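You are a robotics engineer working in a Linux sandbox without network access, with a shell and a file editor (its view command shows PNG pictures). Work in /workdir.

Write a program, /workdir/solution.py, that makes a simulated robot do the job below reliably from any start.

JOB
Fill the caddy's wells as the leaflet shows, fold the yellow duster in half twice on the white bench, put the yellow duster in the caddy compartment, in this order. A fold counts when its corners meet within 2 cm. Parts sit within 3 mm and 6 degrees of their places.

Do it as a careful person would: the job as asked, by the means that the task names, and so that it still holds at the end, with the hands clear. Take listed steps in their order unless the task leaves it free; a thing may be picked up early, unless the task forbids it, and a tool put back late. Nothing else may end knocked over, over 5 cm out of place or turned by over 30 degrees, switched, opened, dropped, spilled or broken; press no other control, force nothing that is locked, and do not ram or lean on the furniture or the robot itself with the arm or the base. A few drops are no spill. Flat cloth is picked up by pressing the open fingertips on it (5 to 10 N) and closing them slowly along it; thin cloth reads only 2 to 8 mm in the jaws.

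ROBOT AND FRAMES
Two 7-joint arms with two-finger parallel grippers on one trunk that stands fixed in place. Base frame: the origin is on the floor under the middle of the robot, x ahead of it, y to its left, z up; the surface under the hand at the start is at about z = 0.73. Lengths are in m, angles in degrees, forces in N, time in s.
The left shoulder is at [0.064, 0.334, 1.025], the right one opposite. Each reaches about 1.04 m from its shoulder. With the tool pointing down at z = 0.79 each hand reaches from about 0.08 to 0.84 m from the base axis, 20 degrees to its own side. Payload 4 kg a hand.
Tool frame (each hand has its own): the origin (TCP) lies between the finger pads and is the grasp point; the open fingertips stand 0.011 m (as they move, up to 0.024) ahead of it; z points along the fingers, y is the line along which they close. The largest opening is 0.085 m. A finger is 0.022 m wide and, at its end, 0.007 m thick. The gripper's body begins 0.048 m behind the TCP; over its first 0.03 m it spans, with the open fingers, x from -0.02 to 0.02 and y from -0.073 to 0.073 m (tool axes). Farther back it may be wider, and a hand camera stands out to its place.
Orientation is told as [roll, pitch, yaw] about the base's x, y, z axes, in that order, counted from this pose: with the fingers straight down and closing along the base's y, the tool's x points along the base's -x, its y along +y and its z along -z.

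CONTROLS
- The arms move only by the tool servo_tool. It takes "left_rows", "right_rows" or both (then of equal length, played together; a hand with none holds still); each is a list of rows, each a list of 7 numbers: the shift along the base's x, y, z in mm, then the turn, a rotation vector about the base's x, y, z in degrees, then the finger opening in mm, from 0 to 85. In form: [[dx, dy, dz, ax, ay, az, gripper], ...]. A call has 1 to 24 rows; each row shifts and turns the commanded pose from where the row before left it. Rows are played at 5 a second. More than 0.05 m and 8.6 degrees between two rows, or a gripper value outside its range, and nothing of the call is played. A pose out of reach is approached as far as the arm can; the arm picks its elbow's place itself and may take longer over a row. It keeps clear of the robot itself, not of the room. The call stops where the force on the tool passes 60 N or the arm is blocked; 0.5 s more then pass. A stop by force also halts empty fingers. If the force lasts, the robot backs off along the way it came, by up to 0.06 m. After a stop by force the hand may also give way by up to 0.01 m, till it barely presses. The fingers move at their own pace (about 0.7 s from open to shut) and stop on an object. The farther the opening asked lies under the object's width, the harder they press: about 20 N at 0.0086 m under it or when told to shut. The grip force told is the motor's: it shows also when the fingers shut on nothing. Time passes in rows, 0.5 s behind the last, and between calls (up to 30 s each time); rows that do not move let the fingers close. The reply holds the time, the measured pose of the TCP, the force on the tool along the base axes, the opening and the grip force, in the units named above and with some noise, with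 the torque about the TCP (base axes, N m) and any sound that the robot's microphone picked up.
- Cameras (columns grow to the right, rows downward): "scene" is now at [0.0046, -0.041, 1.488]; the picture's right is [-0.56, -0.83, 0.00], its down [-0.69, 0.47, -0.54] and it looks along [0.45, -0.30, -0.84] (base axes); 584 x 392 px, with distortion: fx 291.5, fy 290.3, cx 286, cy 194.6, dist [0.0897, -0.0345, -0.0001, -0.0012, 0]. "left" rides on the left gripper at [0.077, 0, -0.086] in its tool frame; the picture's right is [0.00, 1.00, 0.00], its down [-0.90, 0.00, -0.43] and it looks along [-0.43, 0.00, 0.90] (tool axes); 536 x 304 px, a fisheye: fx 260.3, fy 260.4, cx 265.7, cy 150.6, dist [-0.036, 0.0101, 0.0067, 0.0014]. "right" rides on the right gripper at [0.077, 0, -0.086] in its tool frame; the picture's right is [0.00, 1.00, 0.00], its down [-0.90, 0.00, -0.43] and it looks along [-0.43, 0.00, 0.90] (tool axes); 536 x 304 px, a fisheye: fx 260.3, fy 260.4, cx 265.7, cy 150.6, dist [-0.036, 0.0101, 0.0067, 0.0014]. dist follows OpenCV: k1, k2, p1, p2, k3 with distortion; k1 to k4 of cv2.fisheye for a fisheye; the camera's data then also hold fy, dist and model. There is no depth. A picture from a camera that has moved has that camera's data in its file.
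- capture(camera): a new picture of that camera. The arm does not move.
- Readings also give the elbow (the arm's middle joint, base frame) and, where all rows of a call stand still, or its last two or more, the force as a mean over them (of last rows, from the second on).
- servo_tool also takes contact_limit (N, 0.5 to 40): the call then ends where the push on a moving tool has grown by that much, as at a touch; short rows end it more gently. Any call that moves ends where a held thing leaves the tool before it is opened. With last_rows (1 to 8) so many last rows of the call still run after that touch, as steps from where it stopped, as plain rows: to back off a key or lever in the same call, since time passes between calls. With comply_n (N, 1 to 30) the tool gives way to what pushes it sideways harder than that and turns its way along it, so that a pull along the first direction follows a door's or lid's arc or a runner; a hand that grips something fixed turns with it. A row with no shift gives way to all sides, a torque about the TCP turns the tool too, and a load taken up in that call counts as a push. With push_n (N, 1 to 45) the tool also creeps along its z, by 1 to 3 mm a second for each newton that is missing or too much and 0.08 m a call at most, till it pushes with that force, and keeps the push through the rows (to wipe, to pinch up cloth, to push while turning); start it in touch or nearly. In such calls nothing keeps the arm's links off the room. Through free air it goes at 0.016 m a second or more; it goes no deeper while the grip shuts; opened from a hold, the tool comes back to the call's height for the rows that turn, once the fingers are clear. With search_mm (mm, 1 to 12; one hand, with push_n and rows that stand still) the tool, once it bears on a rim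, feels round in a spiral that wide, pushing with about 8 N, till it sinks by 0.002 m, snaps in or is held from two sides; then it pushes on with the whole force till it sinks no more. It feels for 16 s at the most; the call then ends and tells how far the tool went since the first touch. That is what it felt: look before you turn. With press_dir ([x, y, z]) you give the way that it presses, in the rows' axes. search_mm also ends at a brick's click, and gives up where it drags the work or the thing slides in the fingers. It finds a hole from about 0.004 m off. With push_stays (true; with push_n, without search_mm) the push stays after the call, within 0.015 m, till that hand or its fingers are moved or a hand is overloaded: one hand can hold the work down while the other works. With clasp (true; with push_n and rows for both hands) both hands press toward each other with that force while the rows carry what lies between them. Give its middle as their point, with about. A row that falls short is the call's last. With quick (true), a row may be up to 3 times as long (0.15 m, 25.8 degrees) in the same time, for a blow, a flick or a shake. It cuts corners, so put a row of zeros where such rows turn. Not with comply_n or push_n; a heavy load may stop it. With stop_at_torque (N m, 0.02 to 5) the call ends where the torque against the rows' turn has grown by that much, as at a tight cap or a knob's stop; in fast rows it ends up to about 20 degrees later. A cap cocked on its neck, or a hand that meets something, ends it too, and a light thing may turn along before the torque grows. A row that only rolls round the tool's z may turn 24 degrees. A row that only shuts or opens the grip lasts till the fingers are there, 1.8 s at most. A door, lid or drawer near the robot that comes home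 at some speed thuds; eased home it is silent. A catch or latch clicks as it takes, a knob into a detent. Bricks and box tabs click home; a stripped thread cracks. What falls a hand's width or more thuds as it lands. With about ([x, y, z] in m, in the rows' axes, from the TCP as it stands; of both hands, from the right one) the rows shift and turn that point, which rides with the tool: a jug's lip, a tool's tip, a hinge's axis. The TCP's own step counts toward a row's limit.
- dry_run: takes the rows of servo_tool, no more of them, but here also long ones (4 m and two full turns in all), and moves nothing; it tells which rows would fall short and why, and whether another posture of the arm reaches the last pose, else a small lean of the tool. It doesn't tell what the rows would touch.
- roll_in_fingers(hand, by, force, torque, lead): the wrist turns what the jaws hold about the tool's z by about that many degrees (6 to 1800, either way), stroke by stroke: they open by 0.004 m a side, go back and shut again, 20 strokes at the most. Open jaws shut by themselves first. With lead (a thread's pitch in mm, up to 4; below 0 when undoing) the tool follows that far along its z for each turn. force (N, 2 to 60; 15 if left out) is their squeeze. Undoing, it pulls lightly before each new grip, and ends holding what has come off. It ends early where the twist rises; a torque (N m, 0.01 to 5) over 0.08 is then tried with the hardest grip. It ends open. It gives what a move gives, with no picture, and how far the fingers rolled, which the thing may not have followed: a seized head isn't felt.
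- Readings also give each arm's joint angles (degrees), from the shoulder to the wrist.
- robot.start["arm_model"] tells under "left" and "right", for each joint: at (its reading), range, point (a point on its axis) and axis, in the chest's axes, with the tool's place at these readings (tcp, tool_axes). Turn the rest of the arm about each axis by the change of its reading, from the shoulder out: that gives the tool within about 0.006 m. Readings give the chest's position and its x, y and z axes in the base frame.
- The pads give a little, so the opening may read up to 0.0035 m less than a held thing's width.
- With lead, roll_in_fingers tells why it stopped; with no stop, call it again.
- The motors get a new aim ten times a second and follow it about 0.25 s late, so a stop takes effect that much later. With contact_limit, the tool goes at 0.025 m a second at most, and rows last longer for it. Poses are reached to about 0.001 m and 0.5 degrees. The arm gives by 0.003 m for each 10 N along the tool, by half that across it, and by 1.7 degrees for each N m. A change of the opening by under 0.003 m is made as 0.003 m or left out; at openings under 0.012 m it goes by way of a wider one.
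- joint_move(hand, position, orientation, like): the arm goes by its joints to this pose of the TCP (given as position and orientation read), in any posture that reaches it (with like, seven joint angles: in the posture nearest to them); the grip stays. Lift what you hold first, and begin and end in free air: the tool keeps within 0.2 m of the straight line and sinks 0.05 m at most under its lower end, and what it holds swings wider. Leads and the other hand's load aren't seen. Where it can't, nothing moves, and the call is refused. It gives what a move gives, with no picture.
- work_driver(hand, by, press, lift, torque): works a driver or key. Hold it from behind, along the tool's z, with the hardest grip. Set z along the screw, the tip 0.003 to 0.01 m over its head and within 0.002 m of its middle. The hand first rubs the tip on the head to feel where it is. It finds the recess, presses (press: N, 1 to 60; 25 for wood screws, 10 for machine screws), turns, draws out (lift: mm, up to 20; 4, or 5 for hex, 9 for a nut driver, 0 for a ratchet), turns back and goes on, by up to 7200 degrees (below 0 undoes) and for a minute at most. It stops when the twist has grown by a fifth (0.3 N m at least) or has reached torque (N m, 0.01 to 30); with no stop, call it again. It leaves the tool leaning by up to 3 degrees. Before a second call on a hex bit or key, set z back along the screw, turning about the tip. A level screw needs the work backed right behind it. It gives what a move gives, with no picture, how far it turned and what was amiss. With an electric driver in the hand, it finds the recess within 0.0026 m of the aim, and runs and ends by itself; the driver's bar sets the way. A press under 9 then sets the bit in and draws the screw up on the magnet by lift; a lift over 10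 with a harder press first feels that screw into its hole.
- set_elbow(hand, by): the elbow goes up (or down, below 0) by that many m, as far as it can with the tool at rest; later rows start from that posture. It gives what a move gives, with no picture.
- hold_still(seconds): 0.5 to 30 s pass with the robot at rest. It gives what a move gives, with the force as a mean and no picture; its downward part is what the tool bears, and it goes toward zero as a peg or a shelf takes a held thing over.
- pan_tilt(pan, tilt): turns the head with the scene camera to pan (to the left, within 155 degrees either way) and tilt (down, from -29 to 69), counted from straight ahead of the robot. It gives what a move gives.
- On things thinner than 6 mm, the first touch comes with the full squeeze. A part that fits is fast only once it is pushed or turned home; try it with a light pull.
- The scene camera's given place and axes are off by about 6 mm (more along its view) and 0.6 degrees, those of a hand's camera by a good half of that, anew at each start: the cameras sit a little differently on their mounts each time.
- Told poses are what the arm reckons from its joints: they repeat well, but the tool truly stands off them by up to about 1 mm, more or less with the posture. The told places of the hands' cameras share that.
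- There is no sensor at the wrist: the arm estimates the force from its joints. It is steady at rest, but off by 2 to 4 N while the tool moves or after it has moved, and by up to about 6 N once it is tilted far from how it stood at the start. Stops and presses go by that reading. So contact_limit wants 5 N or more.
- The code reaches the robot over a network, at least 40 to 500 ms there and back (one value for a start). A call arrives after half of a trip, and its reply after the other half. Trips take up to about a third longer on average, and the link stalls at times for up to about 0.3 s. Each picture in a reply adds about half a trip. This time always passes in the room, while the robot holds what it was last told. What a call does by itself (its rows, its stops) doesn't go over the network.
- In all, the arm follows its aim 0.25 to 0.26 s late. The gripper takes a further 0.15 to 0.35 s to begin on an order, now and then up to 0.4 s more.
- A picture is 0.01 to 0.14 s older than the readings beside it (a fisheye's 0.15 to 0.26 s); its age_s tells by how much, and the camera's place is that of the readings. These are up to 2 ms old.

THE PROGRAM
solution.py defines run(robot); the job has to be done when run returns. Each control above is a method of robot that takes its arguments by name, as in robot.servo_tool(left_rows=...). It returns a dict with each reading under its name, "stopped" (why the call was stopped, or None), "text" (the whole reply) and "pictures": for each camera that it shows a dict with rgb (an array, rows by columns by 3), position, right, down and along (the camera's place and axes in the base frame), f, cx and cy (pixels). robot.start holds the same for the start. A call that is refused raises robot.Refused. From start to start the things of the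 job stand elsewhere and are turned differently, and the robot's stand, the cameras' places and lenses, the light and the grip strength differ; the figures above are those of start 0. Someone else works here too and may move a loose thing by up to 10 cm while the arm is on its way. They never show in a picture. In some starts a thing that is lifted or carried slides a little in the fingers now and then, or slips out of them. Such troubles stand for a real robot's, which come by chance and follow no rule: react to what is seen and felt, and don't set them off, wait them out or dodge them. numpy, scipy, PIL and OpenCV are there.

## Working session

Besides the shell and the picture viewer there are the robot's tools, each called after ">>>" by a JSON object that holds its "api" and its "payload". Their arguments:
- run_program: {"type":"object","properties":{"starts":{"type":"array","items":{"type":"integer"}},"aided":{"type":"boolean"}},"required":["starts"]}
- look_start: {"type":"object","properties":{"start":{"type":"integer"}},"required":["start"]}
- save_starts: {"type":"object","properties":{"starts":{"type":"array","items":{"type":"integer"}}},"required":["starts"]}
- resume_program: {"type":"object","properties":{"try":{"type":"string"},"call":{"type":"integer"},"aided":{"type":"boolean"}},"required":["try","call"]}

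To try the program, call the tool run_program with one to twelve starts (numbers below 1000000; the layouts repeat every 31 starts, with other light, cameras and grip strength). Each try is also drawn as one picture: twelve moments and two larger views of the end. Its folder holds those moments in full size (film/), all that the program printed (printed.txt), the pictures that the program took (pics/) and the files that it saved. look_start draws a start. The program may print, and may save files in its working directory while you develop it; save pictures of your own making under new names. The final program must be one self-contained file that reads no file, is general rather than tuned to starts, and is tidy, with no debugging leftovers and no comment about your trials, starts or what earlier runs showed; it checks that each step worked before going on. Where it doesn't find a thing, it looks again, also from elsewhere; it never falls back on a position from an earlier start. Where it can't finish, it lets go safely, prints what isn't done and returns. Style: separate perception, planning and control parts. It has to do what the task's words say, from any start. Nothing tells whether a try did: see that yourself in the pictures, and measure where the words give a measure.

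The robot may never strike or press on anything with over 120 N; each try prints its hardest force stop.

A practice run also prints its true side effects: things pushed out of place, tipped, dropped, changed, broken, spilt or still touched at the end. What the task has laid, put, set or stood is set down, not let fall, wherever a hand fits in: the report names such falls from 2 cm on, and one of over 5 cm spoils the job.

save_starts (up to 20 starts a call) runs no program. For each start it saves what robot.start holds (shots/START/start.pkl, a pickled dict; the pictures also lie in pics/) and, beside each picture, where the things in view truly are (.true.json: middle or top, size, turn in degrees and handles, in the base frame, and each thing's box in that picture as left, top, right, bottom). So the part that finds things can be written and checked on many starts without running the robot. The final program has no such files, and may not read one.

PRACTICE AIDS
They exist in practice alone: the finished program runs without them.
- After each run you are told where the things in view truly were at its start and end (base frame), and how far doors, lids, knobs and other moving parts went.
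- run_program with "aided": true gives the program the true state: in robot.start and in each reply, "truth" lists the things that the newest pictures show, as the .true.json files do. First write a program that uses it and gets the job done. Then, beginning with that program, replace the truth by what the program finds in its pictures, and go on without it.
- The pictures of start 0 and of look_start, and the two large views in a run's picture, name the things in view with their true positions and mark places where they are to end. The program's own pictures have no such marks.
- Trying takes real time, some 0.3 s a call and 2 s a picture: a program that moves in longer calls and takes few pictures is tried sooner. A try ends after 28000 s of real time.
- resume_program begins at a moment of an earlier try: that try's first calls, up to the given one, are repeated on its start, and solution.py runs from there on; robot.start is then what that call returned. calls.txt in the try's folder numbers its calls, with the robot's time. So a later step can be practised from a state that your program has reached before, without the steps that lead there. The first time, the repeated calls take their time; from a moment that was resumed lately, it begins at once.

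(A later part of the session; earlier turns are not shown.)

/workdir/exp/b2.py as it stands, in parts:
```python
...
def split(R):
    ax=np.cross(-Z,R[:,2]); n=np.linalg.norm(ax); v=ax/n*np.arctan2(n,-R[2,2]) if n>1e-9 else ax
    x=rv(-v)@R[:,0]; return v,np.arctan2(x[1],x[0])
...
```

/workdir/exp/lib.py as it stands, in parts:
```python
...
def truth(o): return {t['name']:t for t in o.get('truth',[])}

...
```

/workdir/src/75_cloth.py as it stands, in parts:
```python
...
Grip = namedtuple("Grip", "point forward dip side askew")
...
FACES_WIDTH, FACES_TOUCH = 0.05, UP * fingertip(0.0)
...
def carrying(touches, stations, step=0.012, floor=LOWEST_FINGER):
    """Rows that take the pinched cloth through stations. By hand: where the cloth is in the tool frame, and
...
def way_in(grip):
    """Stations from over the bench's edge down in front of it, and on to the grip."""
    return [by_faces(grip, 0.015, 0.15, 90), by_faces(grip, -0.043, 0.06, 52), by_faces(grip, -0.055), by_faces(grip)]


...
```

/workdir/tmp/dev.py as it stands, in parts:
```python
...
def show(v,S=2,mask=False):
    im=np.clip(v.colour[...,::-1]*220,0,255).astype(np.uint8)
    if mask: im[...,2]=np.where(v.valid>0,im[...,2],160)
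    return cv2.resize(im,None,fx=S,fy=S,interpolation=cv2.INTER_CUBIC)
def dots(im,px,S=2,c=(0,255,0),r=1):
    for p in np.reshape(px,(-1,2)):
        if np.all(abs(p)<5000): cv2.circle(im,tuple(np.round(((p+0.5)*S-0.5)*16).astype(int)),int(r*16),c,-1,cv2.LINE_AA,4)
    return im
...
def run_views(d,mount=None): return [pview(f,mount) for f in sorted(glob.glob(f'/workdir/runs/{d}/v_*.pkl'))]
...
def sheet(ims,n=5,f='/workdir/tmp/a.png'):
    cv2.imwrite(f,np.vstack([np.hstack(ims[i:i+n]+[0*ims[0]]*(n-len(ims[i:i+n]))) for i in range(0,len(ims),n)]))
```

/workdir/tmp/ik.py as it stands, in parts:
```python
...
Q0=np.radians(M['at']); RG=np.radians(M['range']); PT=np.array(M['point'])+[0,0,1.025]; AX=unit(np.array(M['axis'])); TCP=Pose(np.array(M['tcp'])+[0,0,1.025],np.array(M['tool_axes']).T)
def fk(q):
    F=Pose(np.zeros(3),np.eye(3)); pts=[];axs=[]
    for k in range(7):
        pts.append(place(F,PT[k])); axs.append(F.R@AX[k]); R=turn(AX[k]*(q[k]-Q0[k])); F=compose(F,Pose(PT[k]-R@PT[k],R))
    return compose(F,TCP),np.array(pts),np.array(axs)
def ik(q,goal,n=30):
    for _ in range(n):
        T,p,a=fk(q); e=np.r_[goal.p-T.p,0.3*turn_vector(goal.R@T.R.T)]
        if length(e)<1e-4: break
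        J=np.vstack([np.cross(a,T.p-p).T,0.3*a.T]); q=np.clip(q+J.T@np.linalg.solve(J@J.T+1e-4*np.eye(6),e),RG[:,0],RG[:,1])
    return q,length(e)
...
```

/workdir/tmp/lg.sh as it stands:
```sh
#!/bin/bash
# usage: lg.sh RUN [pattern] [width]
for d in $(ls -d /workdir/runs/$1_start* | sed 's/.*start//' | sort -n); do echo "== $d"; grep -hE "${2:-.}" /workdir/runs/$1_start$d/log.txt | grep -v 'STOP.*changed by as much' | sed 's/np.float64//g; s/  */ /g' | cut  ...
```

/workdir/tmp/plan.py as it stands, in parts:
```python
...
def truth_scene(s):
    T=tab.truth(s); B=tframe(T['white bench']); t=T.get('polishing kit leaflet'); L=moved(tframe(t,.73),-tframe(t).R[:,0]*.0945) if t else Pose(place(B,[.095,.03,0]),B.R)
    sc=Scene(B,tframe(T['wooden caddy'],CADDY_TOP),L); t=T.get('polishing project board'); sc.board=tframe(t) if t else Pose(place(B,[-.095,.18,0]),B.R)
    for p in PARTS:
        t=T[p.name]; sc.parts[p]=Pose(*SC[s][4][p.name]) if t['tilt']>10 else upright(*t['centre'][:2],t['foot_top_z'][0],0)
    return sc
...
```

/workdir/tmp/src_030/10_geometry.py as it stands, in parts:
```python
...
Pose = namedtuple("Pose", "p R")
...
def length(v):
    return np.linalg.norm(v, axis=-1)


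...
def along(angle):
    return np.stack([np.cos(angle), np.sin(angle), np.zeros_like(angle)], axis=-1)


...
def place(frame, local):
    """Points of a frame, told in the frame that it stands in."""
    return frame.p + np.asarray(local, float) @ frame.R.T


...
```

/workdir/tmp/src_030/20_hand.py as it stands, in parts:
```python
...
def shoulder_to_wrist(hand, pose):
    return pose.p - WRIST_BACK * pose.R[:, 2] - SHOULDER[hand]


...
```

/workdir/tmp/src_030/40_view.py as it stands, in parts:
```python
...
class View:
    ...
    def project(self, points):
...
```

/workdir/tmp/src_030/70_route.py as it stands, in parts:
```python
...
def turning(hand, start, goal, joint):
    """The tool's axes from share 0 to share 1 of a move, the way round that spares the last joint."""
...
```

```bash
cd /workdir; tmp/lg.sh 031 'VAR|fold1|swung|PUSHED|pushed|FACES|LOW|CLAMP|laid|fold2|hang3|STOW|end|SETBACK|EXC|DRY|STOP|SHORT' 190
```

```text
== 0
 0.0 VAR (-0.184, 0.033)
 172.8 REL fold1 (-295 -83 1) (-292 -333 2) (-290 -327 1) (-286 -83 1) max 250 top 22 gap 8
 192.1 REL swung (-329 -184 -11) (-83 -212 2) (-87 -211 1) (-330 -174 -11) max 250 top 11 gap 10
 206.7 PUSHED 19 9 [2.6 0. 0.9]
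 215.8 REL pushed (-329 -184 -11) (-84 -213 2) (-87 -212 1) (-330 -174 -12) max 249 top 11 
 229.9 PUSHED 19 8 [3. 0.4 0.6]
 238.9 REL pushed (-329 -184 -12) (-84 -214 2) (-87 -212 1) (-329 -174 -13) max 249 top 12 
 238.9 SETBACK there is no way to take the duster at the bench's edge
 238.9 EXC (); log('DONE') | ~~~~~~~~~~~~^^ | File "solution.py", line 2261, in fold_again | grip, way = self.take_by_faces(hand, [(grip, way) for grip, way in plans | ~~~~~~~~~~~~~~~~~~^^^^
== 1
 0.0 VAR (-0.16, 0.033)
 166.5 REL fold1 (-269 -83 1) (-269 -333 1) (-264 -331 1) (-263 -85 1) max 250 top 21 gap 6
 187.4 REL swung (-308 -181 1) (-61 -215 2) (-62 -212 1) (-307 -173 1) max 250 top 13 gap 8
 204.5 PUSHED 19 33 [-0.1 0.4 2.4]
 214.9 REL pushed (-309 -180 1) (-63 -219 3) (-64 -214 1) (-308 -173 1) max 249 top 13 
 231.8 PUSHED 19 31 [ 2.7 -1.6 3.1]
 242.8 REL pushed (-309 -180 1) (-63 -215 2) (-65 -211 1) (-308 -173 1) max 249 top 30 
 258.9 PUSHED 19 15 [ 1.2 -0.5 2.5]
 269.1 REL pushed (-309 -180 1) (-64 -220 2) (-65 -216 1) (-308 -173 1) max 248 top 13 
 285.8 PUSHED 19 31 [2.1 1.4 2.1]
 296.0 REL pushed (-309 -180 1) (-64 -215 1) (-65 -212 1) (-308 -173 1) max 248 top 30 
 302.6 SETBACK the duster could not be pushed to the bench's edge
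 302.6 EXC Traceback (most recent call last): | File "solution.py", line 2331, in run | try: (globals().get('run2') or _run)(_Spy(robot)) | ~~~~~~~~~~~~~~~~~~~~~~~~~~~~~~~^^^^^^^^^^^^^ | Fil
== 2
 0.0 VAR (-0.184, 0.033)
 136.8 REL fold1 (-289 -9 2) (-293 -259 2) (-288 -258 1) (-284 -12 1) max 250 top 20 gap 6
 159.4 REL swung (-328 -110 -9) (-82 -141 2) (-82 -139 1) (-327 -105 -9) max 248 top 12 gap 5
 284.4 SETBACK the duster could not be pushed to the bench's edge
 284.4 EXC Traceback (most recent call last): | File "solution.py", line 2331, in run | try: (globals().get('run2') or _run)(_Spy(robot)) | ~~~~~~~~~~~~~~~~~~~~~~~~~~~~~~~^^^^^^^^^^^^^ | Fil
== 3
 0.0 VAR (-0.16, 0.033)
 156.7 REL fold1 (-269 -4 1) (-268 -254 2) (-264 -251 1) (-261 -6 1) max 250 top 19 gap 8
 177.4 REL swung (-308 -100 1) (-60 -136 2) (-62 -135 1) (-306 -90 1) max 250 top 11 gap 9
 194.8 PUSHED 30 34 [2. 2.2 3.7]
 202.2 REL pushed (-330 -95 -9) (-86 -138 2) (-87 -136 1) (-329 -86 -8) max 249 top 12 
 218.6 PUSHED 30 9 [0.3 1.3 2. ]
 225.9 REL pushed (-330 -95 -9) (-86 -140 2) (-88 -137 1) (-329 -86 -8) max 249 top 15 
 230.0 FACES (-306 -33) (18, -1, 0) [ 0.9843 -0.1763 0. ]
 230.0 EXC File "solution.py", line 2325, in _play2 | r=_play(s,tracks,**o) | File "solution.py", line 1610, in play | self._read(self.robot.servo_tool(**{hand + "_rows": self._rows(hand, pi
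== 5
 0.0 VAR (-0.184, 0.027)
 142.5 REL fold1 (-295 -98 1) (-292 -349 2) (-288 -344 1) (-284 -99 1) max 250 top 18 gap 10
 165.2 REL swung (-328 -201 -7) (-81 -230 2) (-85 -229 1) (-329 -189 -7) max 251 top 13 gap 12
 168.9 FACES (-306 -138) (18, -1, 0) [ 0.9934 -0.115 0. ]
 174.9 LOW None [-89. 105. -57. 123. 22. -5. 8.] [-0.5 -0.7 2. ]
 182.1 CLAMP 2.0 [ 0.8 -2.3 2.8]
 192.7 REL laid2 (-81 -223 39) (-73 -234 2) (-79 -233 1) (-83 -211 40) max 46 top 40 
 206.2 REL fold2 (-68 -231 3) (-73 -234 2) (-78 -233 1) (-71 -220 4) max 15 top 16 
 225.3 PUSHED 30 134 [2.4 0.5 3.1]
 232.5 REL pushed (-199 -230 3) (-202 -233 2) (-206 -232 1) (-204 -219 4) max 14 top 11 
 236.4 FACES (-306 -171) (18, -1, 0) [ 1. -0.0075 0. ]
 242.3 LOW None [ -16. 81. 36. 114. -109. 110. 89.] [ 0.4 -0.9 1.1]
 254.2 CLAMP 3.6 [-0.6 -2.5 2.6]
 259.4 REL hang3 (-217 -211 20) (-221 -234 25) (-242 -239 39) (-223 -202 30) max 42 top 156 
 259.4 STOW 42 [0.9913 0.1315 0. ] 50.00000000000001
 273.1 REL laid (-56 19 16) (-60 1 15) (-86 -9 15) (-67 29 18) max 42 top 55 
 284.1 REL end (-58 20 16) (-60 1 16) (-85 -10 16) (-69 28 18) max 41 top 47 
== 6
 0.0 VAR (-0.16, 0.027)
 104.9 REL fold1 (-270 -44 1) (-269 -293 1) (-264 -291 1) (-262 -45 1) max 250 top 18 gap 8
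 123.4 REL swung (-309 -142 1) (-62 -177 2) (-62 -175 1) (-307 -133 1) max 250 top 12 gap 9
 138.3 PUSHED 30 28 [2.7 3.2 3.6]
 145.1 REL pushed (-309 -142 1) (-62 -180 2) (-64 -176 1) (-308 -132 1) max 250 top 13 
 162.3 PUSHED 30 26 [1.4 2.8 3.1]
 169.1 REL pushed (-309 -142 1) (-63 -180 2) (-65 -177 1) (-308 -132 1) max 249 top 15 
 183.7 PUSHED 30 24 [1.6 2.3 3.1]
 190.5 REL pushed (-309 -142 1) (-64 -181 2) (-66 -179 1) (-308 -132 1) max 249 top 12 
 205.2 PUSHED 30 26 [3.1 2.4 2.9]
 212.0 REL pushed (-309 -142 1) (-64 -182 2) (-66 -180 1) (-308 -132 1) max 249 top 11 
 217.8 SETBACK the duster could not be pushed to the bench's edge
 217.8 EXC Traceback (most recent call last): | File "solution.py", line 2331, in run | try: (globals().get('run2') or _run)(_Spy(robot)) | ~~~~~~~~~~~~~~~~~~~~~~~~~~~~~~~^^^^^^^^^^^^^ | Fil
== 9
 0.0 VAR (-0.184, 0.027)
 146.2 REL fold1 (-294 -113 1) (-293 -363 1) (-286 -359 1) (-285 -113 1) max 250 top 21 gap 8
 166.1 REL swung (-329 -217 -11) (-83 -243 2) (-85 -240 1) (-329 -207 -11) max 249 top 14 gap 10
 166.1 SETBACK there is no way to take the duster at the bench's edge
 166.1 EXC (); log('DONE') | ~~~~~~~~~~~~^^ | File "solution.py", line 2261, in fold_again | grip, way = self.take_by_faces(hand, [(grip, way) for grip, way in plans | ~~~~~~~~~~~~~~~~~~^^^^
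== 10
 0.0 VAR (-0.184, 0.033)
 148.2 REL fold1 (-293 -38 1) (-293 -288 2) (-288 -283 1) (-284 -39 1) max 250 top 19 gap 9
 171.4 REL swung (-329 -141 -9) (-82 -170 2) (-85 -167 1) (-329 -131 -9) max 250 top 13 gap 9
 187.8 PUSHED 30 10 [2. 3.9 4. ]
 195.3 REL pushed (-329 -141 -10) (-83 -170 2) (-86 -168 1) (-329 -131 -10) max 250 top 12 
 211.4 PUSHED 30 9 [1.7 2.4 3.3]
 218.7 REL pushed (-329 -141 -10) (-83 -173 2) (-86 -170 1) (-329 -131 -10) max 249 top 12 
 222.5 FACES (-306 -78) (18, -1, 0) [ 0.9914 -0.131 0. ]
 228.8 LOW None [-81. 114. -49. 136. 25. -29. 15.] [-0.4 0.5 0.8]
 236.2 CLAMP 1.9 [-0.9 1.6 1.9]
 247.6 REL laid2 (-86 -171 33) (-83 -175 2) (-87 -172 1) (-87 -159 33) max 35 top 33 
 262.2 REL fold2 (-76 -175 2) (-83 -175 2) (-87 -172 1) (-78 -166 3) max 11 top 16 
 282.1 PUSHED 30 136 [2.8 3. 4.9]
 289.6 REL pushed (-205 -175 3) (-207 -175 2) (-211 -172 1) (-209 -168 4) max 9 top 9 
 293.6 FACES (-306 -115) (18, -1, 0) [ 0.9999 -0.0105 0. ]
 299.8 LOW None [-87. 118. -64. 128. -41. -17. 78.] [-0.6 0.2 -1. ]
 311.5 CLAMP 7.2 [-2.3 -0.3 0.9]
 316.7 REL hang3 (-228 -166 22) (-241 -161 22) (-259 -174 23) (-221 -169 39) max 41 top 149 
 316.7 STOW 45 [-0.0372 0.9993 0. ] 50.00000000000001
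 333.0 REL laid (-65 229 18) (-69 228 17) (-51 218 16) (-63 217 18) max 21 top 42 
 337.4 SHORT 185 [('right', array([0.5547, 0.0692, 0.7813]), array([0.5702, 0.0576, 0.7884]), array([ 12., 103., -132., 38., -90., -105., 175.]))] time: 337.4 left_position: [0.1726, 0.6409,
 343.5 SHORT 189 [('right', array([0.5476, 0.073 , 0.8453]), array([0.4738, 0.131 , 0.9044]), array([ 14., 98., -139., 41., -85., -111., 176.]))] time: 343.5 left_position: [0.1726, 0.6409, 
 343.5 SETBACK the right hand did not get there: the arm fell short
 343.5 EXC ^^^^^^^^^^^^^^^^^^^^^^^^^^^^^^^^^^^^^^^^ | File "solution.py", line 2043, in find | views.append(self.bench.look_over(near + 0.08 * way, BENCH_TOP, (-0.035, 0.0, 0.1 + 0.6 * stage
== 12
 0.0 VAR (-0.16, 0.027)
 150.8 REL fold1 (-269 -82 1) (-268 -332 1) (-262 -329 1) (-260 -84 1) max 250 top 21 gap 9
 170.0 REL swung (-307 -178 1) (-60 -214 2) (-61 -211 1) (-306 -168 1) max 250 top 13 gap 10
 185.5 PUSHED 19 28 [3.2 0.6 4.3]
 195.0 REL pushed (-309 -178 1) (-63 -216 2) (-65 -213 1) (-308 -168 1) max 250 top 11 
 209.6 PUSHED 19 24 [3.5 0.5 2.7]
 218.9 REL pushed (-309 -178 1) (-64 -217 2) (-66 -215 1) (-308 -168 1) max 249 top 10 
 233.9 PUSHED 19 24 [ 2. -0.5 -1.9]
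 243.5 REL pushed (-310 -177 1) (-65 -219 2) (-67 -217 1) (-308 -168 1) max 249 top 10 
 258.3 PUSHED 19 24 [2.9 1.8 1.7]
 267.9 REL pushed (-311 -177 1) (-66 -221 2) (-69 -218 1) (-309 -167 1) max 249 top 9 
 274.9 SETBACK the duster could not be pushed to the bench's edge
 274.9 EXC Traceback (most recent call last): | File "solution.py", line 2331, in run | try: (globals().get('run2') or _run)(_Spy(robot)) | ~~~~~~~~~~~~~~~~~~~~~~~~~~~~~~~^^^^^^^^^^^^^ | Fil
== 13
 0.0 VAR (-0.16, 0.04)
 138.6 REL fold1 (-263 -10 1) (-269 -260 1) (-265 -257 1) (-254 -11 1) max 250 top 18 gap 9
 157.7 REL swung (-308 -110 1) (-60 -146 2) (-64 -145 1) (-308 -98 1) max 253 top 12 gap 12
 173.0 PUSHED 19 41 [2.1 2.8 3.4]
 180.1 REL pushed (-332 -100 -10) (-90 -149 2) (-93 -147 1) (-331 -88 -13) max 249 top 12 
 194.7 PUSHED 19 12 [1.7 1.5 3.5]
 202.1 REL pushed (-332 -100 -10) (-91 -150 2) (-94 -148 1) (-331 -88 -13) max 249 top 12 
 216.7 PUSHED 19 12 [2.5 3.1 3.9]
 223.6 REL pushed (-332 -99 -10) (-91 -150 2) (-94 -148 1) (-331 -88 -13) max 249 top 12 
 226.9 FACES (-306 -39) (18, -1, 0) [ 0.9778 -0.2094 0. ]
 232.7 LOW None [-98. 104. -44. 136. 41. -18. -2.] [ 1.7 1.9 -1.1]
 239.4 CLAMP 2.0 [2.1 1.6 0. ]
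 249.9 REL laid2 (-95 -147 27) (-87 -152 2) (-91 -149 1) (-92 -136 30) max 33 top 30 
 261.9 REL fold2 (-88 -151 3) (-87 -152 2) (-91 -149 1) (-88 -142 4) max 10 top 17 
 279.7 PUSHED 19 141 [3.7 2.5 3.9]
 286.6 REL pushed (-214 -153 2) (-214 -151 2) (-217 -151 1) (-218 -145 3) max 10 top 10 
 290.2 FACES (-306 -94) (18, -1, 0) [ 1. -0.0087 0. ]
 295.9 LOW None [-29. 79. 28. 118. -97. 102. 100.] [ 2.7 2.4 -3.1]
 307.4 CLAMP 3.9 [-0.3 -1. -0.3]
 312.3 REL hang3 (-221 -160 44) (-222 -153 39) (-240 -145 35) (-222 -150 47) max 26 top 143 
 312.3 STOW 45 [-0.1416 0.9899 0. ] 50.00000000000001
 328.4 REL laid (-139 241 17) (-146 243 16) (-156 245 16) (-149 235 18) max 17 top 41 
 339.4 REL end (-140 243 17) (-147 245 16) (-156 245 17) (-148 236 18) max 16 top 44 
```

```bash
cd /workdir && ls runs/031_start13 | tr '\n' ' '; ls runs/031_start13/film; cat tmp/mont.py tmp/cv.py; grep EXC runs/031_start3/log.txt | cut -c400-
```

```text
calls.txt film film.png log.txt pics printed.txt solution.py v_000_left.pkl v_000_right.pkl v_000_scene.pkl v_004_left.pkl v_007_left.pkl v_010_left.pkl v_013_left.pkl v_018_right.pkl v_021_right.pkl v_024_right.pkl v_027_right.pkl v_030_right.pkl v_033_right.pkl v_037_right.pkl v_048_right.pkl v_055_left.pkl v_056_right.pkl v_068_left.pkl v_069_right.pkl v_079_right.pkl v_088_right.pkl v_092_right.pkl v_103_right.pkl v_107_right.pkl v_118_right.pkl v_122_right.pkl v_133_right.pkl v_139_right.pkl v_145_right.pkl v_149_right.pkl v_156_right.pkl v_160_right.pkl v_171_right.pkl v_177_right.pkl v_183_right.pkl v_185_right.pkl v_189_right.pkl v_192_right.pkl v_199_right.pkl 00_0s.png
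01_18s.png
02_48s.png
03_68s.png
04_87s.png
05_105s.png
06_139s.png
07_165s.png
08_196s.png
09_232s.png
10_289s.png
11_340s.png
import sys,cv2,numpy as np
def mont(files,out,cols=2,scale=1.0):
    ims=[cv2.imread(f) if isinstance(f,str) else f for f in files]
    ims=[cv2.resize(i,None,fx=scale,fy=scale,interpolation=cv2.INTER_CUBIC) for i in ims]
    h=max(i.shape[0] for i in ims);w=max(i.shape[1] for i in ims)
    rows=(len(ims)+cols-1)//cols
    M=np.zeros((rows*h,cols*w,3),np.uint8)
    for k,i in enumerate(ims):
        r,c=divmod(k,cols);M[r*h:r*h+i.shape[0],c*w:c*w+i.shape[1]]=i
    cv2.imwrite(out,M)
if __name__=='__main__':
    mont(sys.argv[4:],sys.argv[1],int(sys.argv[2]),float(sys.argv[3]))
from plan import *
# usage: cv.py RUN first_by n  starts...: crops of the duster in each view from fold_again on
run=sys.argv[1]; by=sys.argv[2].split(','); n=int(sys.argv[3]); ims=[]; S=float(os.environ.get('S',1)); r=int(os.environ.get('R',125))
for s in sys.argv[4:]:
    V=[v for v in run_views(f'{run}_start{s}') if any(b in v.by for b in by) and 'yellow duster' in v.truth][-n:]; row=[]
    for v in V:
        t=v.truth['yellow duster']; c=np.array(t['own_corners']); p=np.array(t['centre'])
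        im=show(v,2); dots(im,v.project(c),2,(255,0,0),2); x,y=np.clip(v.project(p[None])[0],[r,r],[536-r,304-r]).astype(int)*2
        im=cv2.resize(im[y-2*r:y+2*r,x-2*r:x+2*r],None,fx=S/2,fy=S/2,interpolation=cv2.INTER_AREA); cv2.putText(im,s+' '+v.tag[:5]+' '+v.by[1],(3,12),0,0.45,(0,0,255),1); row.append(im)
    ims+=row+[0*row[0]]*(n-len(row))
sheet(ims,n)
```

View /workdir/runs/031_start13/film.png

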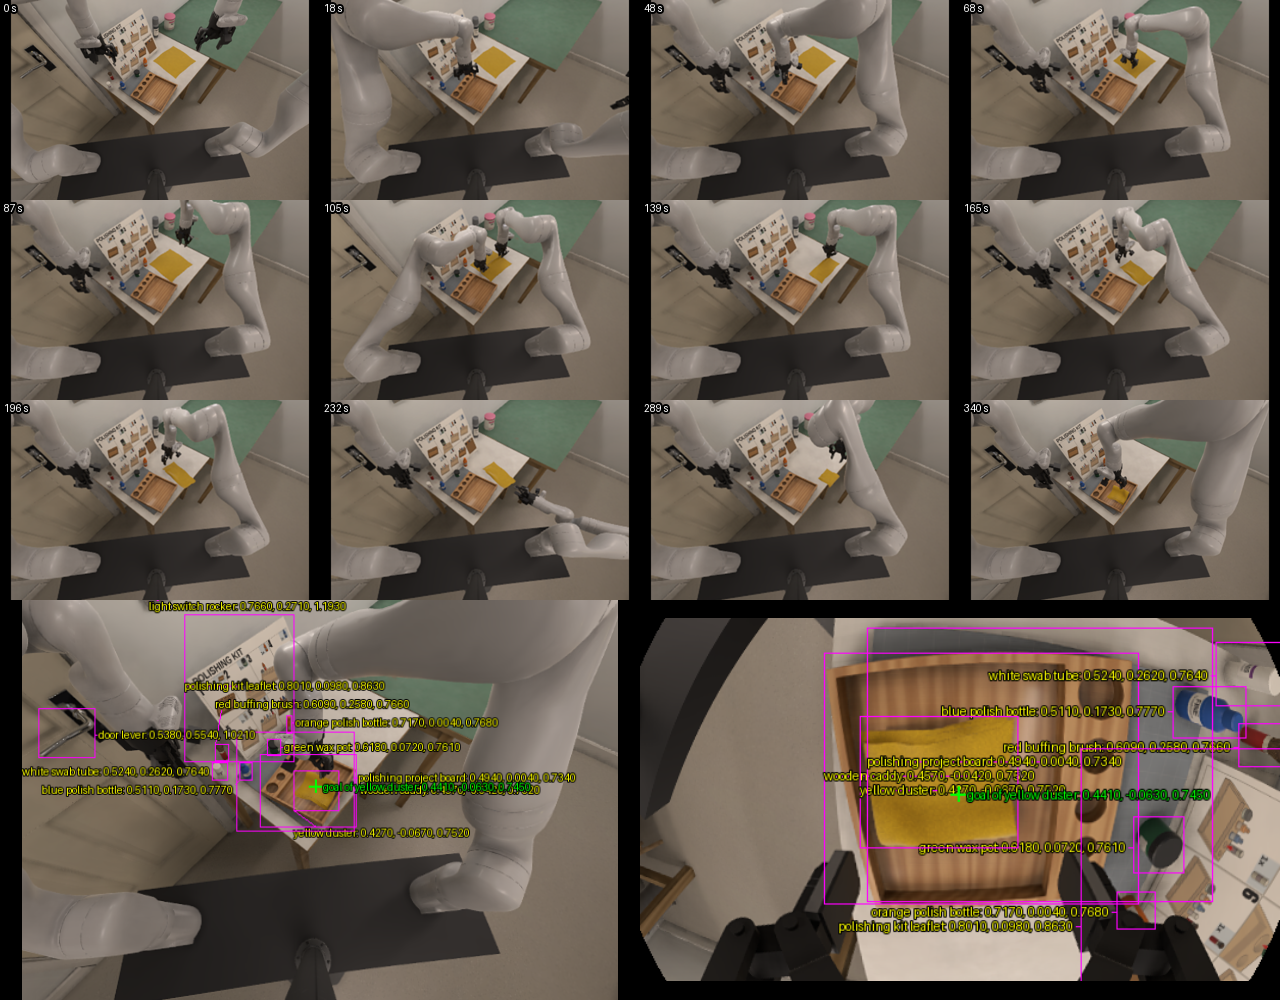

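```bash
cd /workdir && cat > tmp/cw.py <<'E'
from plan import *
# usage: cw.py RUN n starts... : last n right-hand pictures, full
run=sys.argv[1]; a,b=(int(x) if x else None for x in sys.argv[2].split(':')); ims=[]; S=float(os.environ.get('S',.6)); C=int(os.environ.get('C',4))
for s in sys.argv[3:]:
    V=[v for v in run_views(f'{run}_start{s}') if os.environ.get('CAM','right') in v.tag][a:b]
    for v in V:
        im=show(v,2); t=v.truth.get('yellow duster')
        if t: dots(im,v.project(np.array(t['own_corners'])),2,(255,0,0),2)
        im=cv2.resize(im,None,fx=S/2,fy=S/2,interpolation=cv2.INTER_AREA); cv2.putText(im,s+' '+v.tag[:3]+' '+v.by[1]+' '+v.by[2],(3,12),0,0.45,(0,0,255),1); ims.append(im)
    ims+=[0*ims[0]]*(-len(ims)%C)
sheet(ims,C)
E
S=.75 C=4 python3 tmp/cw.py 031 -12: 13 5
```

```text
(no output)
```

View /workdir/tmp/a.png

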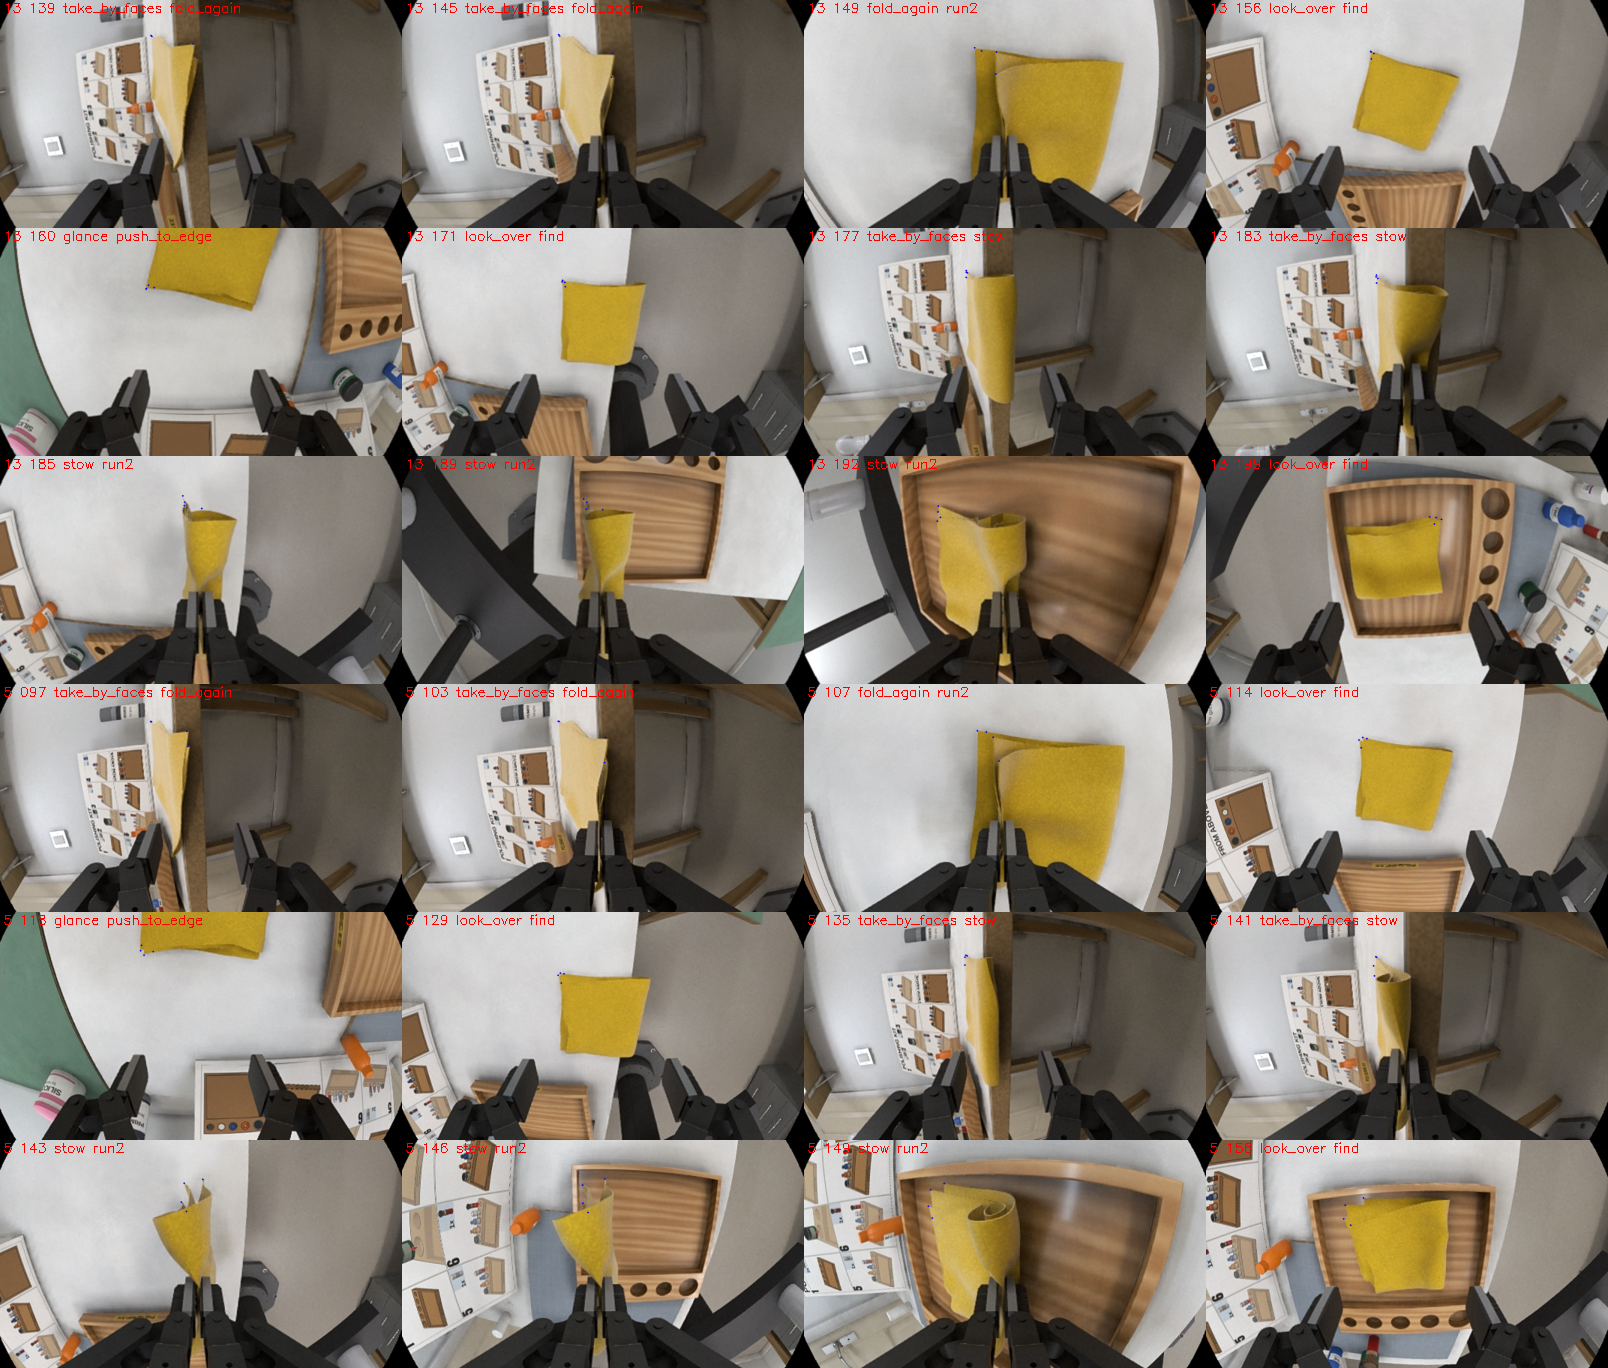

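```bash
cd /workdir && cat tmp/ik.py; grep -A12 swung runs/031_start2/log.txt | cut -c1-170; tmp/lg.sh 029 'VAR|fold1' 120 | grep -v == | paste - - | cut -c1-170; sed -n 150,175p runs/031_start10/calls.txt | cut -c1-200
```

```text
from plan import *
M=pickle.load(open('shots/0/start.pkl','rb'))['arm_model']['right']
Q0=np.radians(M['at']); RG=np.radians(M['range']); PT=np.array(M['point'])+[0,0,1.025]; AX=unit(np.array(M['axis'])); TCP=Pose(np.array(M['tcp'])+[0,0,1.025],np.array(M['tool_axes']).T)
def fk(q):
    F=Pose(np.zeros(3),np.eye(3)); pts=[];axs=[]
    for k in range(7):
        pts.append(place(F,PT[k])); axs.append(F.R@AX[k]); R=turn(AX[k]*(q[k]-Q0[k])); F=compose(F,Pose(PT[k]-R@PT[k],R))
    return compose(F,TCP),np.array(pts),np.array(axs)
def ik(q,goal,n=30):
    for _ in range(n):
        T,p,a=fk(q); e=np.r_[goal.p-T.p,0.3*turn_vector(goal.R@T.R.T)]
        if length(e)<1e-4: break
        J=np.vstack([np.cross(a,T.p-p).T,0.3*a.T]); q=np.clip(q+J.T@np.linalg.solve(J@J.T+1e-4*np.eye(6),e),RG[:,0],RG[:,1])
    return q,length(e)
def faces_R(bench,yaw,pitch,side):
    f=bench.R@along(np.radians(yaw)); return leaning(tool_frame(side*np.cross(UP,f)),-f,90-pitch)
if __name__=='__main__':
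  for s in (0,9,2,3,5):
    B=truth_scene(s).bench
    for y in (-0.15,-0.06):
      for pitch in (15,30):
        o=[]
        for yaw in (-20,0,20,40):
          for side in (1,-1):
            g=place(B,[-0.325,y,0.01]); R=faces_R(B,yaw,pitch,side); top=Pose(g+UP*0.13,tool_frame(R[:,0]))
            q=Q0.copy(); ax,_=turning('right',TCP,top,Q0[6])
            for t in np.linspace(0,1,15): q,e=ik(q,Pose(TCP.p+(top.p-TCP.p)*t,ax(t)))
            for P in in_rows([top,Pose(g,R)]): q,e=ik(q,P)
            mg=np.degrees(np.minimum(q-RG[:,0],RG[:,1]-q)); o.append('%d%s %s j%d:%d'%(yaw,'L' if side>0 else 'R','ok' if e<1e-3 else 'NO',mg.argmin()+1,mg.min()))
        print(s,y,pitch,' | '.join(o))
 159.4 REL swung (-328 -110 -9) (-82 -141 2) (-82 -139 1) (-327 -105 -9) max 248 top 12 gap 5
 165.2 GLANCE (array([1, 1, 1, 0]), '(-298 -107) (-82 -139) (-71 -16) (-307 13)', np.False_)
 170.9 FIND 1 (array([1, 1, 1, 0]), '(-323 -111) (-84 -139) (-65 -13) (-314 13)', array([-9.,  4., -0.,  0.]))
 173.2 FIND 2 (array([1, 1, 1, 1]), '(-323 -111) (-84 -139) (-63 -14) (-309 16)', array([-9.,  3., -3.,  4.]))
 180.0 GLANCE (array([1, 1, 1, 0]), '(-297 -106) (-82 -139) (-71 -16) (-307 13)', np.False_)
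 185.7 FIND 1 (array([1, 1, 1, 0]), '(-322 -111) (-83 -139) (-64 -14) (-313 12)', array([-10.,   3.,   0.,   0.]))
 188.0 FIND 2 (array([1, 1, 1, 1]), '(-323 -111) (-84 -139) (-64 -14) (-310 14)', array([-9.,  3., -3.,  2.]))
 193.9 GLANCE (array([1, 1, 1, 0]), '(-298 -107) (-82 -139) (-71 -16) (-307 13)', np.False_)
 199.6 FIND 1 (array([1, 1, 1, 0]), '(-322 -111) (-84 -139) (-64 -13) (-313 13)', array([-10.,   4.,   1.,   0.]))
 201.9 FIND 2 (array([1, 1, 1, 1]), '(-323 -111) (-83 -139) (-63 -14) (-311 14)', array([-8.,  3., -1.,  2.]))
 207.6 GLANCE (array([1, 1, 1, 0]), '(-297 -106) (-82 -139) (-70 -16) (-306 13)', np.False_)
 213.3 FIND 1 (array([1, 1, 1, 0]), '(-322 -111) (-83 -139) (-64 -14) (-313 12)', array([-9.,  2.,  0.,  0.]))
 215.6 FIND 2 (array([1, 1, 1, 1]), '(-323 -111) (-84 -139) (-63 -14) (-309 16)', array([-9.,  3., -3.,  4.]))
 0.0 VAR (0, 0.005, (0.5, 0.12), 0.003, 0.038)	 194.2 REL fold1 (-264 -6 1) (-263 -256 1) (-257 -254 1) (-257 -9 1) max 250 top 13 gap 7
 0.0 VAR (0.003, 0.005, (0.12,), 0.001, 0.038)	 206.4 REL fold1 (-264 -80 1) (-264 -330 2) (-260 -327 1) (-257 -80 1) max 250 top 13 gap 7
 0.0 VAR (0.003, 0.005, (0.5, 0.12), 0.001, 0.03)	 183.9 REL fold1 (-264 2 2) (-258 -248 1) (-244 -251 1) (-260 -2 1) max 254 top 15 gap 14
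 0.0 VAR (0, 0.005, (0.12,), 0.003, 0.03)	 157.2 REL fold1 (-263 0 1) (-265 -250 2) (-261 -247 1) (-252 -2 1) max 250 top 13 gap 10
 0.0 VAR (0.003, 0.005, (0.5, 0.12), 0.003, 0.038)	 178.7 REL fold1 (-262 -86 1) (-263 -335 2) (-260 -330 1) (-256 -85 1) max 250 top 10 gap 6
 0.0 VAR (0, 0.0, (0.12,), 0.001, 0.03)	 111.7 REL fold1 (-264 -42 1) (-265 -292 2) (-260 -288 1) (-257 -45 1) max 250 top 12 gap 8
 0.0 VAR (0, 0.0, (0.5, 0.12), 0.001, 0.038)	 151.3 REL fold1 (-263 -2 2) (-264 -252 1) (-257 -250 1) (-258 -7 1) max 250 top 14 gap 7
 0.0 VAR (0.003, 0.0, (0.5, 0.12), 0.001, 0.048)	 148.7 REL fold1 (-258 -40 1) (-263 -290 2) (-259 -290 1) (-253 -42 1) max 250 top 14 gap 5
 0.0 VAR (0, 0.005, (0.3,), 0.002, 0.048)	 143.4 REL fold1 (-266 -8 1) (-264 -258 2) (-260 -256 1) (-257 -11 1) max 250 top 13 gap 8
 0.0 VAR (0.003, 0.0, (0.12,), 0.003, 0.03)	 176.3 REL fold1 (-247 0 1) (-263 -248 2) (-263 -265 1) (-273 -18 1) max 265 top 18 gap 31
 0.0 VAR (0.005, 0.005, (0.3,), 0.002, 0.024)	 170.2 REL fold1 (-247 -30 1) (-266 -280 2) (-262 -291 1) (-251 -43 1) max 261 top 15 gap 13
 0.0 VAR (0.005, 0.0, (0.3,), 0.0, 0.038)	 230.7 REL fold1 (-254 -50 1) (-266 -300 2) (-263 -298 1) (-252 -49 1) max 251 top 12 gap 3
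150 269.2 s capture
151 270.8 s servo_tool
152 272.4 s servo_tool
153 273.6 s hold_still
154 274.7 s servo_tool
155 276.6 s servo_tool
156 282.1 s servo_tool
157 283.4 s servo_tool
158 285.0 s servo_tool
159 288.4 s servo_tool
160 289.6 s hold_still
161 289.8 s capture
162 292.4 s servo_tool
163 293.6 s servo_tool
164 293.8 s dry_run
165 298.5 s servo_tool
166 299.8 s hold_still
167 299.9 s capture
168 302.2 s servo_tool
169 303.5 s servo_tool
170 304.9 s servo_tool
171 310.6 s servo_tool
172 311.5 s servo_tool
173 311.7 s capture
174 316.7 s servo_tool
175 317.0 s capture
```

```bash
cd /workdir && cat > tmp/t11.py <<'E'
from ik import *
T={'right':FACES_TOUCH}
print(np.degrees(RG).round().T, np.degrees(Q0))
for s,y,h in ((5,-.138,-6.6),(5,-.171,0),(10,-.078,-7.5),(13,-.094,0),(0,-.145,5)):
    sc=truth_scene(s); B=sc.bench
    g=Grip(place(B,[-.306,y,.002]),B.R@along(np.radians(h)),18,-1,0)
    allr=carrying(T,{'right':way_in(g)[:3]},0.02,0)['right']
    top=allr[0]; q=Q0.copy(); ax,_=turning('right',TCP,top,Q0[6])
    for t in np.linspace(0,1,15): q,e=ik(q,Pose(TCP.p+(top.p-TCP.p)*t,ax(t)))
    print(s,np.degrees(q).round())
    for k,P in enumerate(allr):
        q,e=ik(q,P)
        if k%5==4 or k==len(allr)-1: print('    ',np.degrees(q).round(),fk(q)[1][3].round(2),round(length(shoulder_to_wrist('right',P)),3))
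E
python3 tmp/t11.py
```

```text
[[-175. -126. -175.    2. -175. -117. -175.]
 [ 175.  126.  175.  145.  175.  117.  175.]] [ -16.24    9.88   24.     99.69   -4.29   71.3  -138.7 ]
5 [ -4.  35. -10.  88.   4.  55. -58.]
     [-21.  32. -20. 108.  -6.  27. -42.] [ 0.26 -0.41  1.38] 0.436
     [-54.  49. -47. 126.  -7.  -4. -20.] [ 0.24 -0.59  1.3 ] 0.34
     [-73.  79. -55. 130.  12. -16.  -8.] [ 0.17 -0.73  1.11] 0.318
     [-89. 104. -57. 124.  29.  -6.   1.] [ 0.06 -0.74  0.93] 0.352
5 [ -7.  37. -11.  83.   5.  58. -49.]
     [-24.  36. -21. 101.  -5.  34. -33.] [ 0.28 -0.44  1.37] 0.472
     [-56.  51. -46. 115. -11.  10.  -7.] [ 0.24 -0.6   1.29] 0.397
     [-75.  79. -58. 117.  -1.   3.   8.] [ 0.16 -0.73  1.11] 0.385
     [-86. 102. -61. 111.   8.  12.  19.] [ 0.08 -0.74  0.95] 0.418
10 [  9.  32. -12.  93.   6.  52. -75.]
     [ -3.  28. -18. 116.   1.  20. -65.] [ 0.25 -0.35  1.4 ] 0.398
     [-28.  41. -36. 137.   7. -21. -53.] [ 0.3  -0.47  1.34] 0.28
     [-54.  73. -42. 137.  38. -30. -41.] [ 0.29 -0.66  1.16] 0.281
     [-62.  98. -32. 137.  55. -51. -24.] [ 0.25 -0.7   0.97] 0.282
13 [ -9.  31. -10.  94.   3.  52. -46.]
     [-29.  31. -22. 111. -10.  30. -25.] [ 0.24 -0.44  1.39] 0.424
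     [-64.  50. -48. 123. -16.   8.   3.] [ 0.19 -0.62  1.3 ] 0.357
     [-83.  79. -56. 123.  -5.   5.  17.] [ 0.1  -0.74  1.11] 0.356
     [-94. 100. -57. 115.   3.  16.  28.] [ 0.02 -0.74  0.96] 0.396
0 [-34.   3.  26. 137.  -7.  39. -19.]
     [-60.  16.  31. 139. -36.  44.  37.] [ 0.11 -0.44  1.43] 0.282
     [-98.  40.  25. 139. -54.  56.  91.] [ 0.02 -0.6   1.35] 0.282
     [-117.   59.   20.  134.  -57.   63.  112.] [-0.11 -0.65  1.24] 0.308
     [-124.   75.   16.  120.  -52.   74.  113.] [-0.17 -0.67  1.13] 0.38
```

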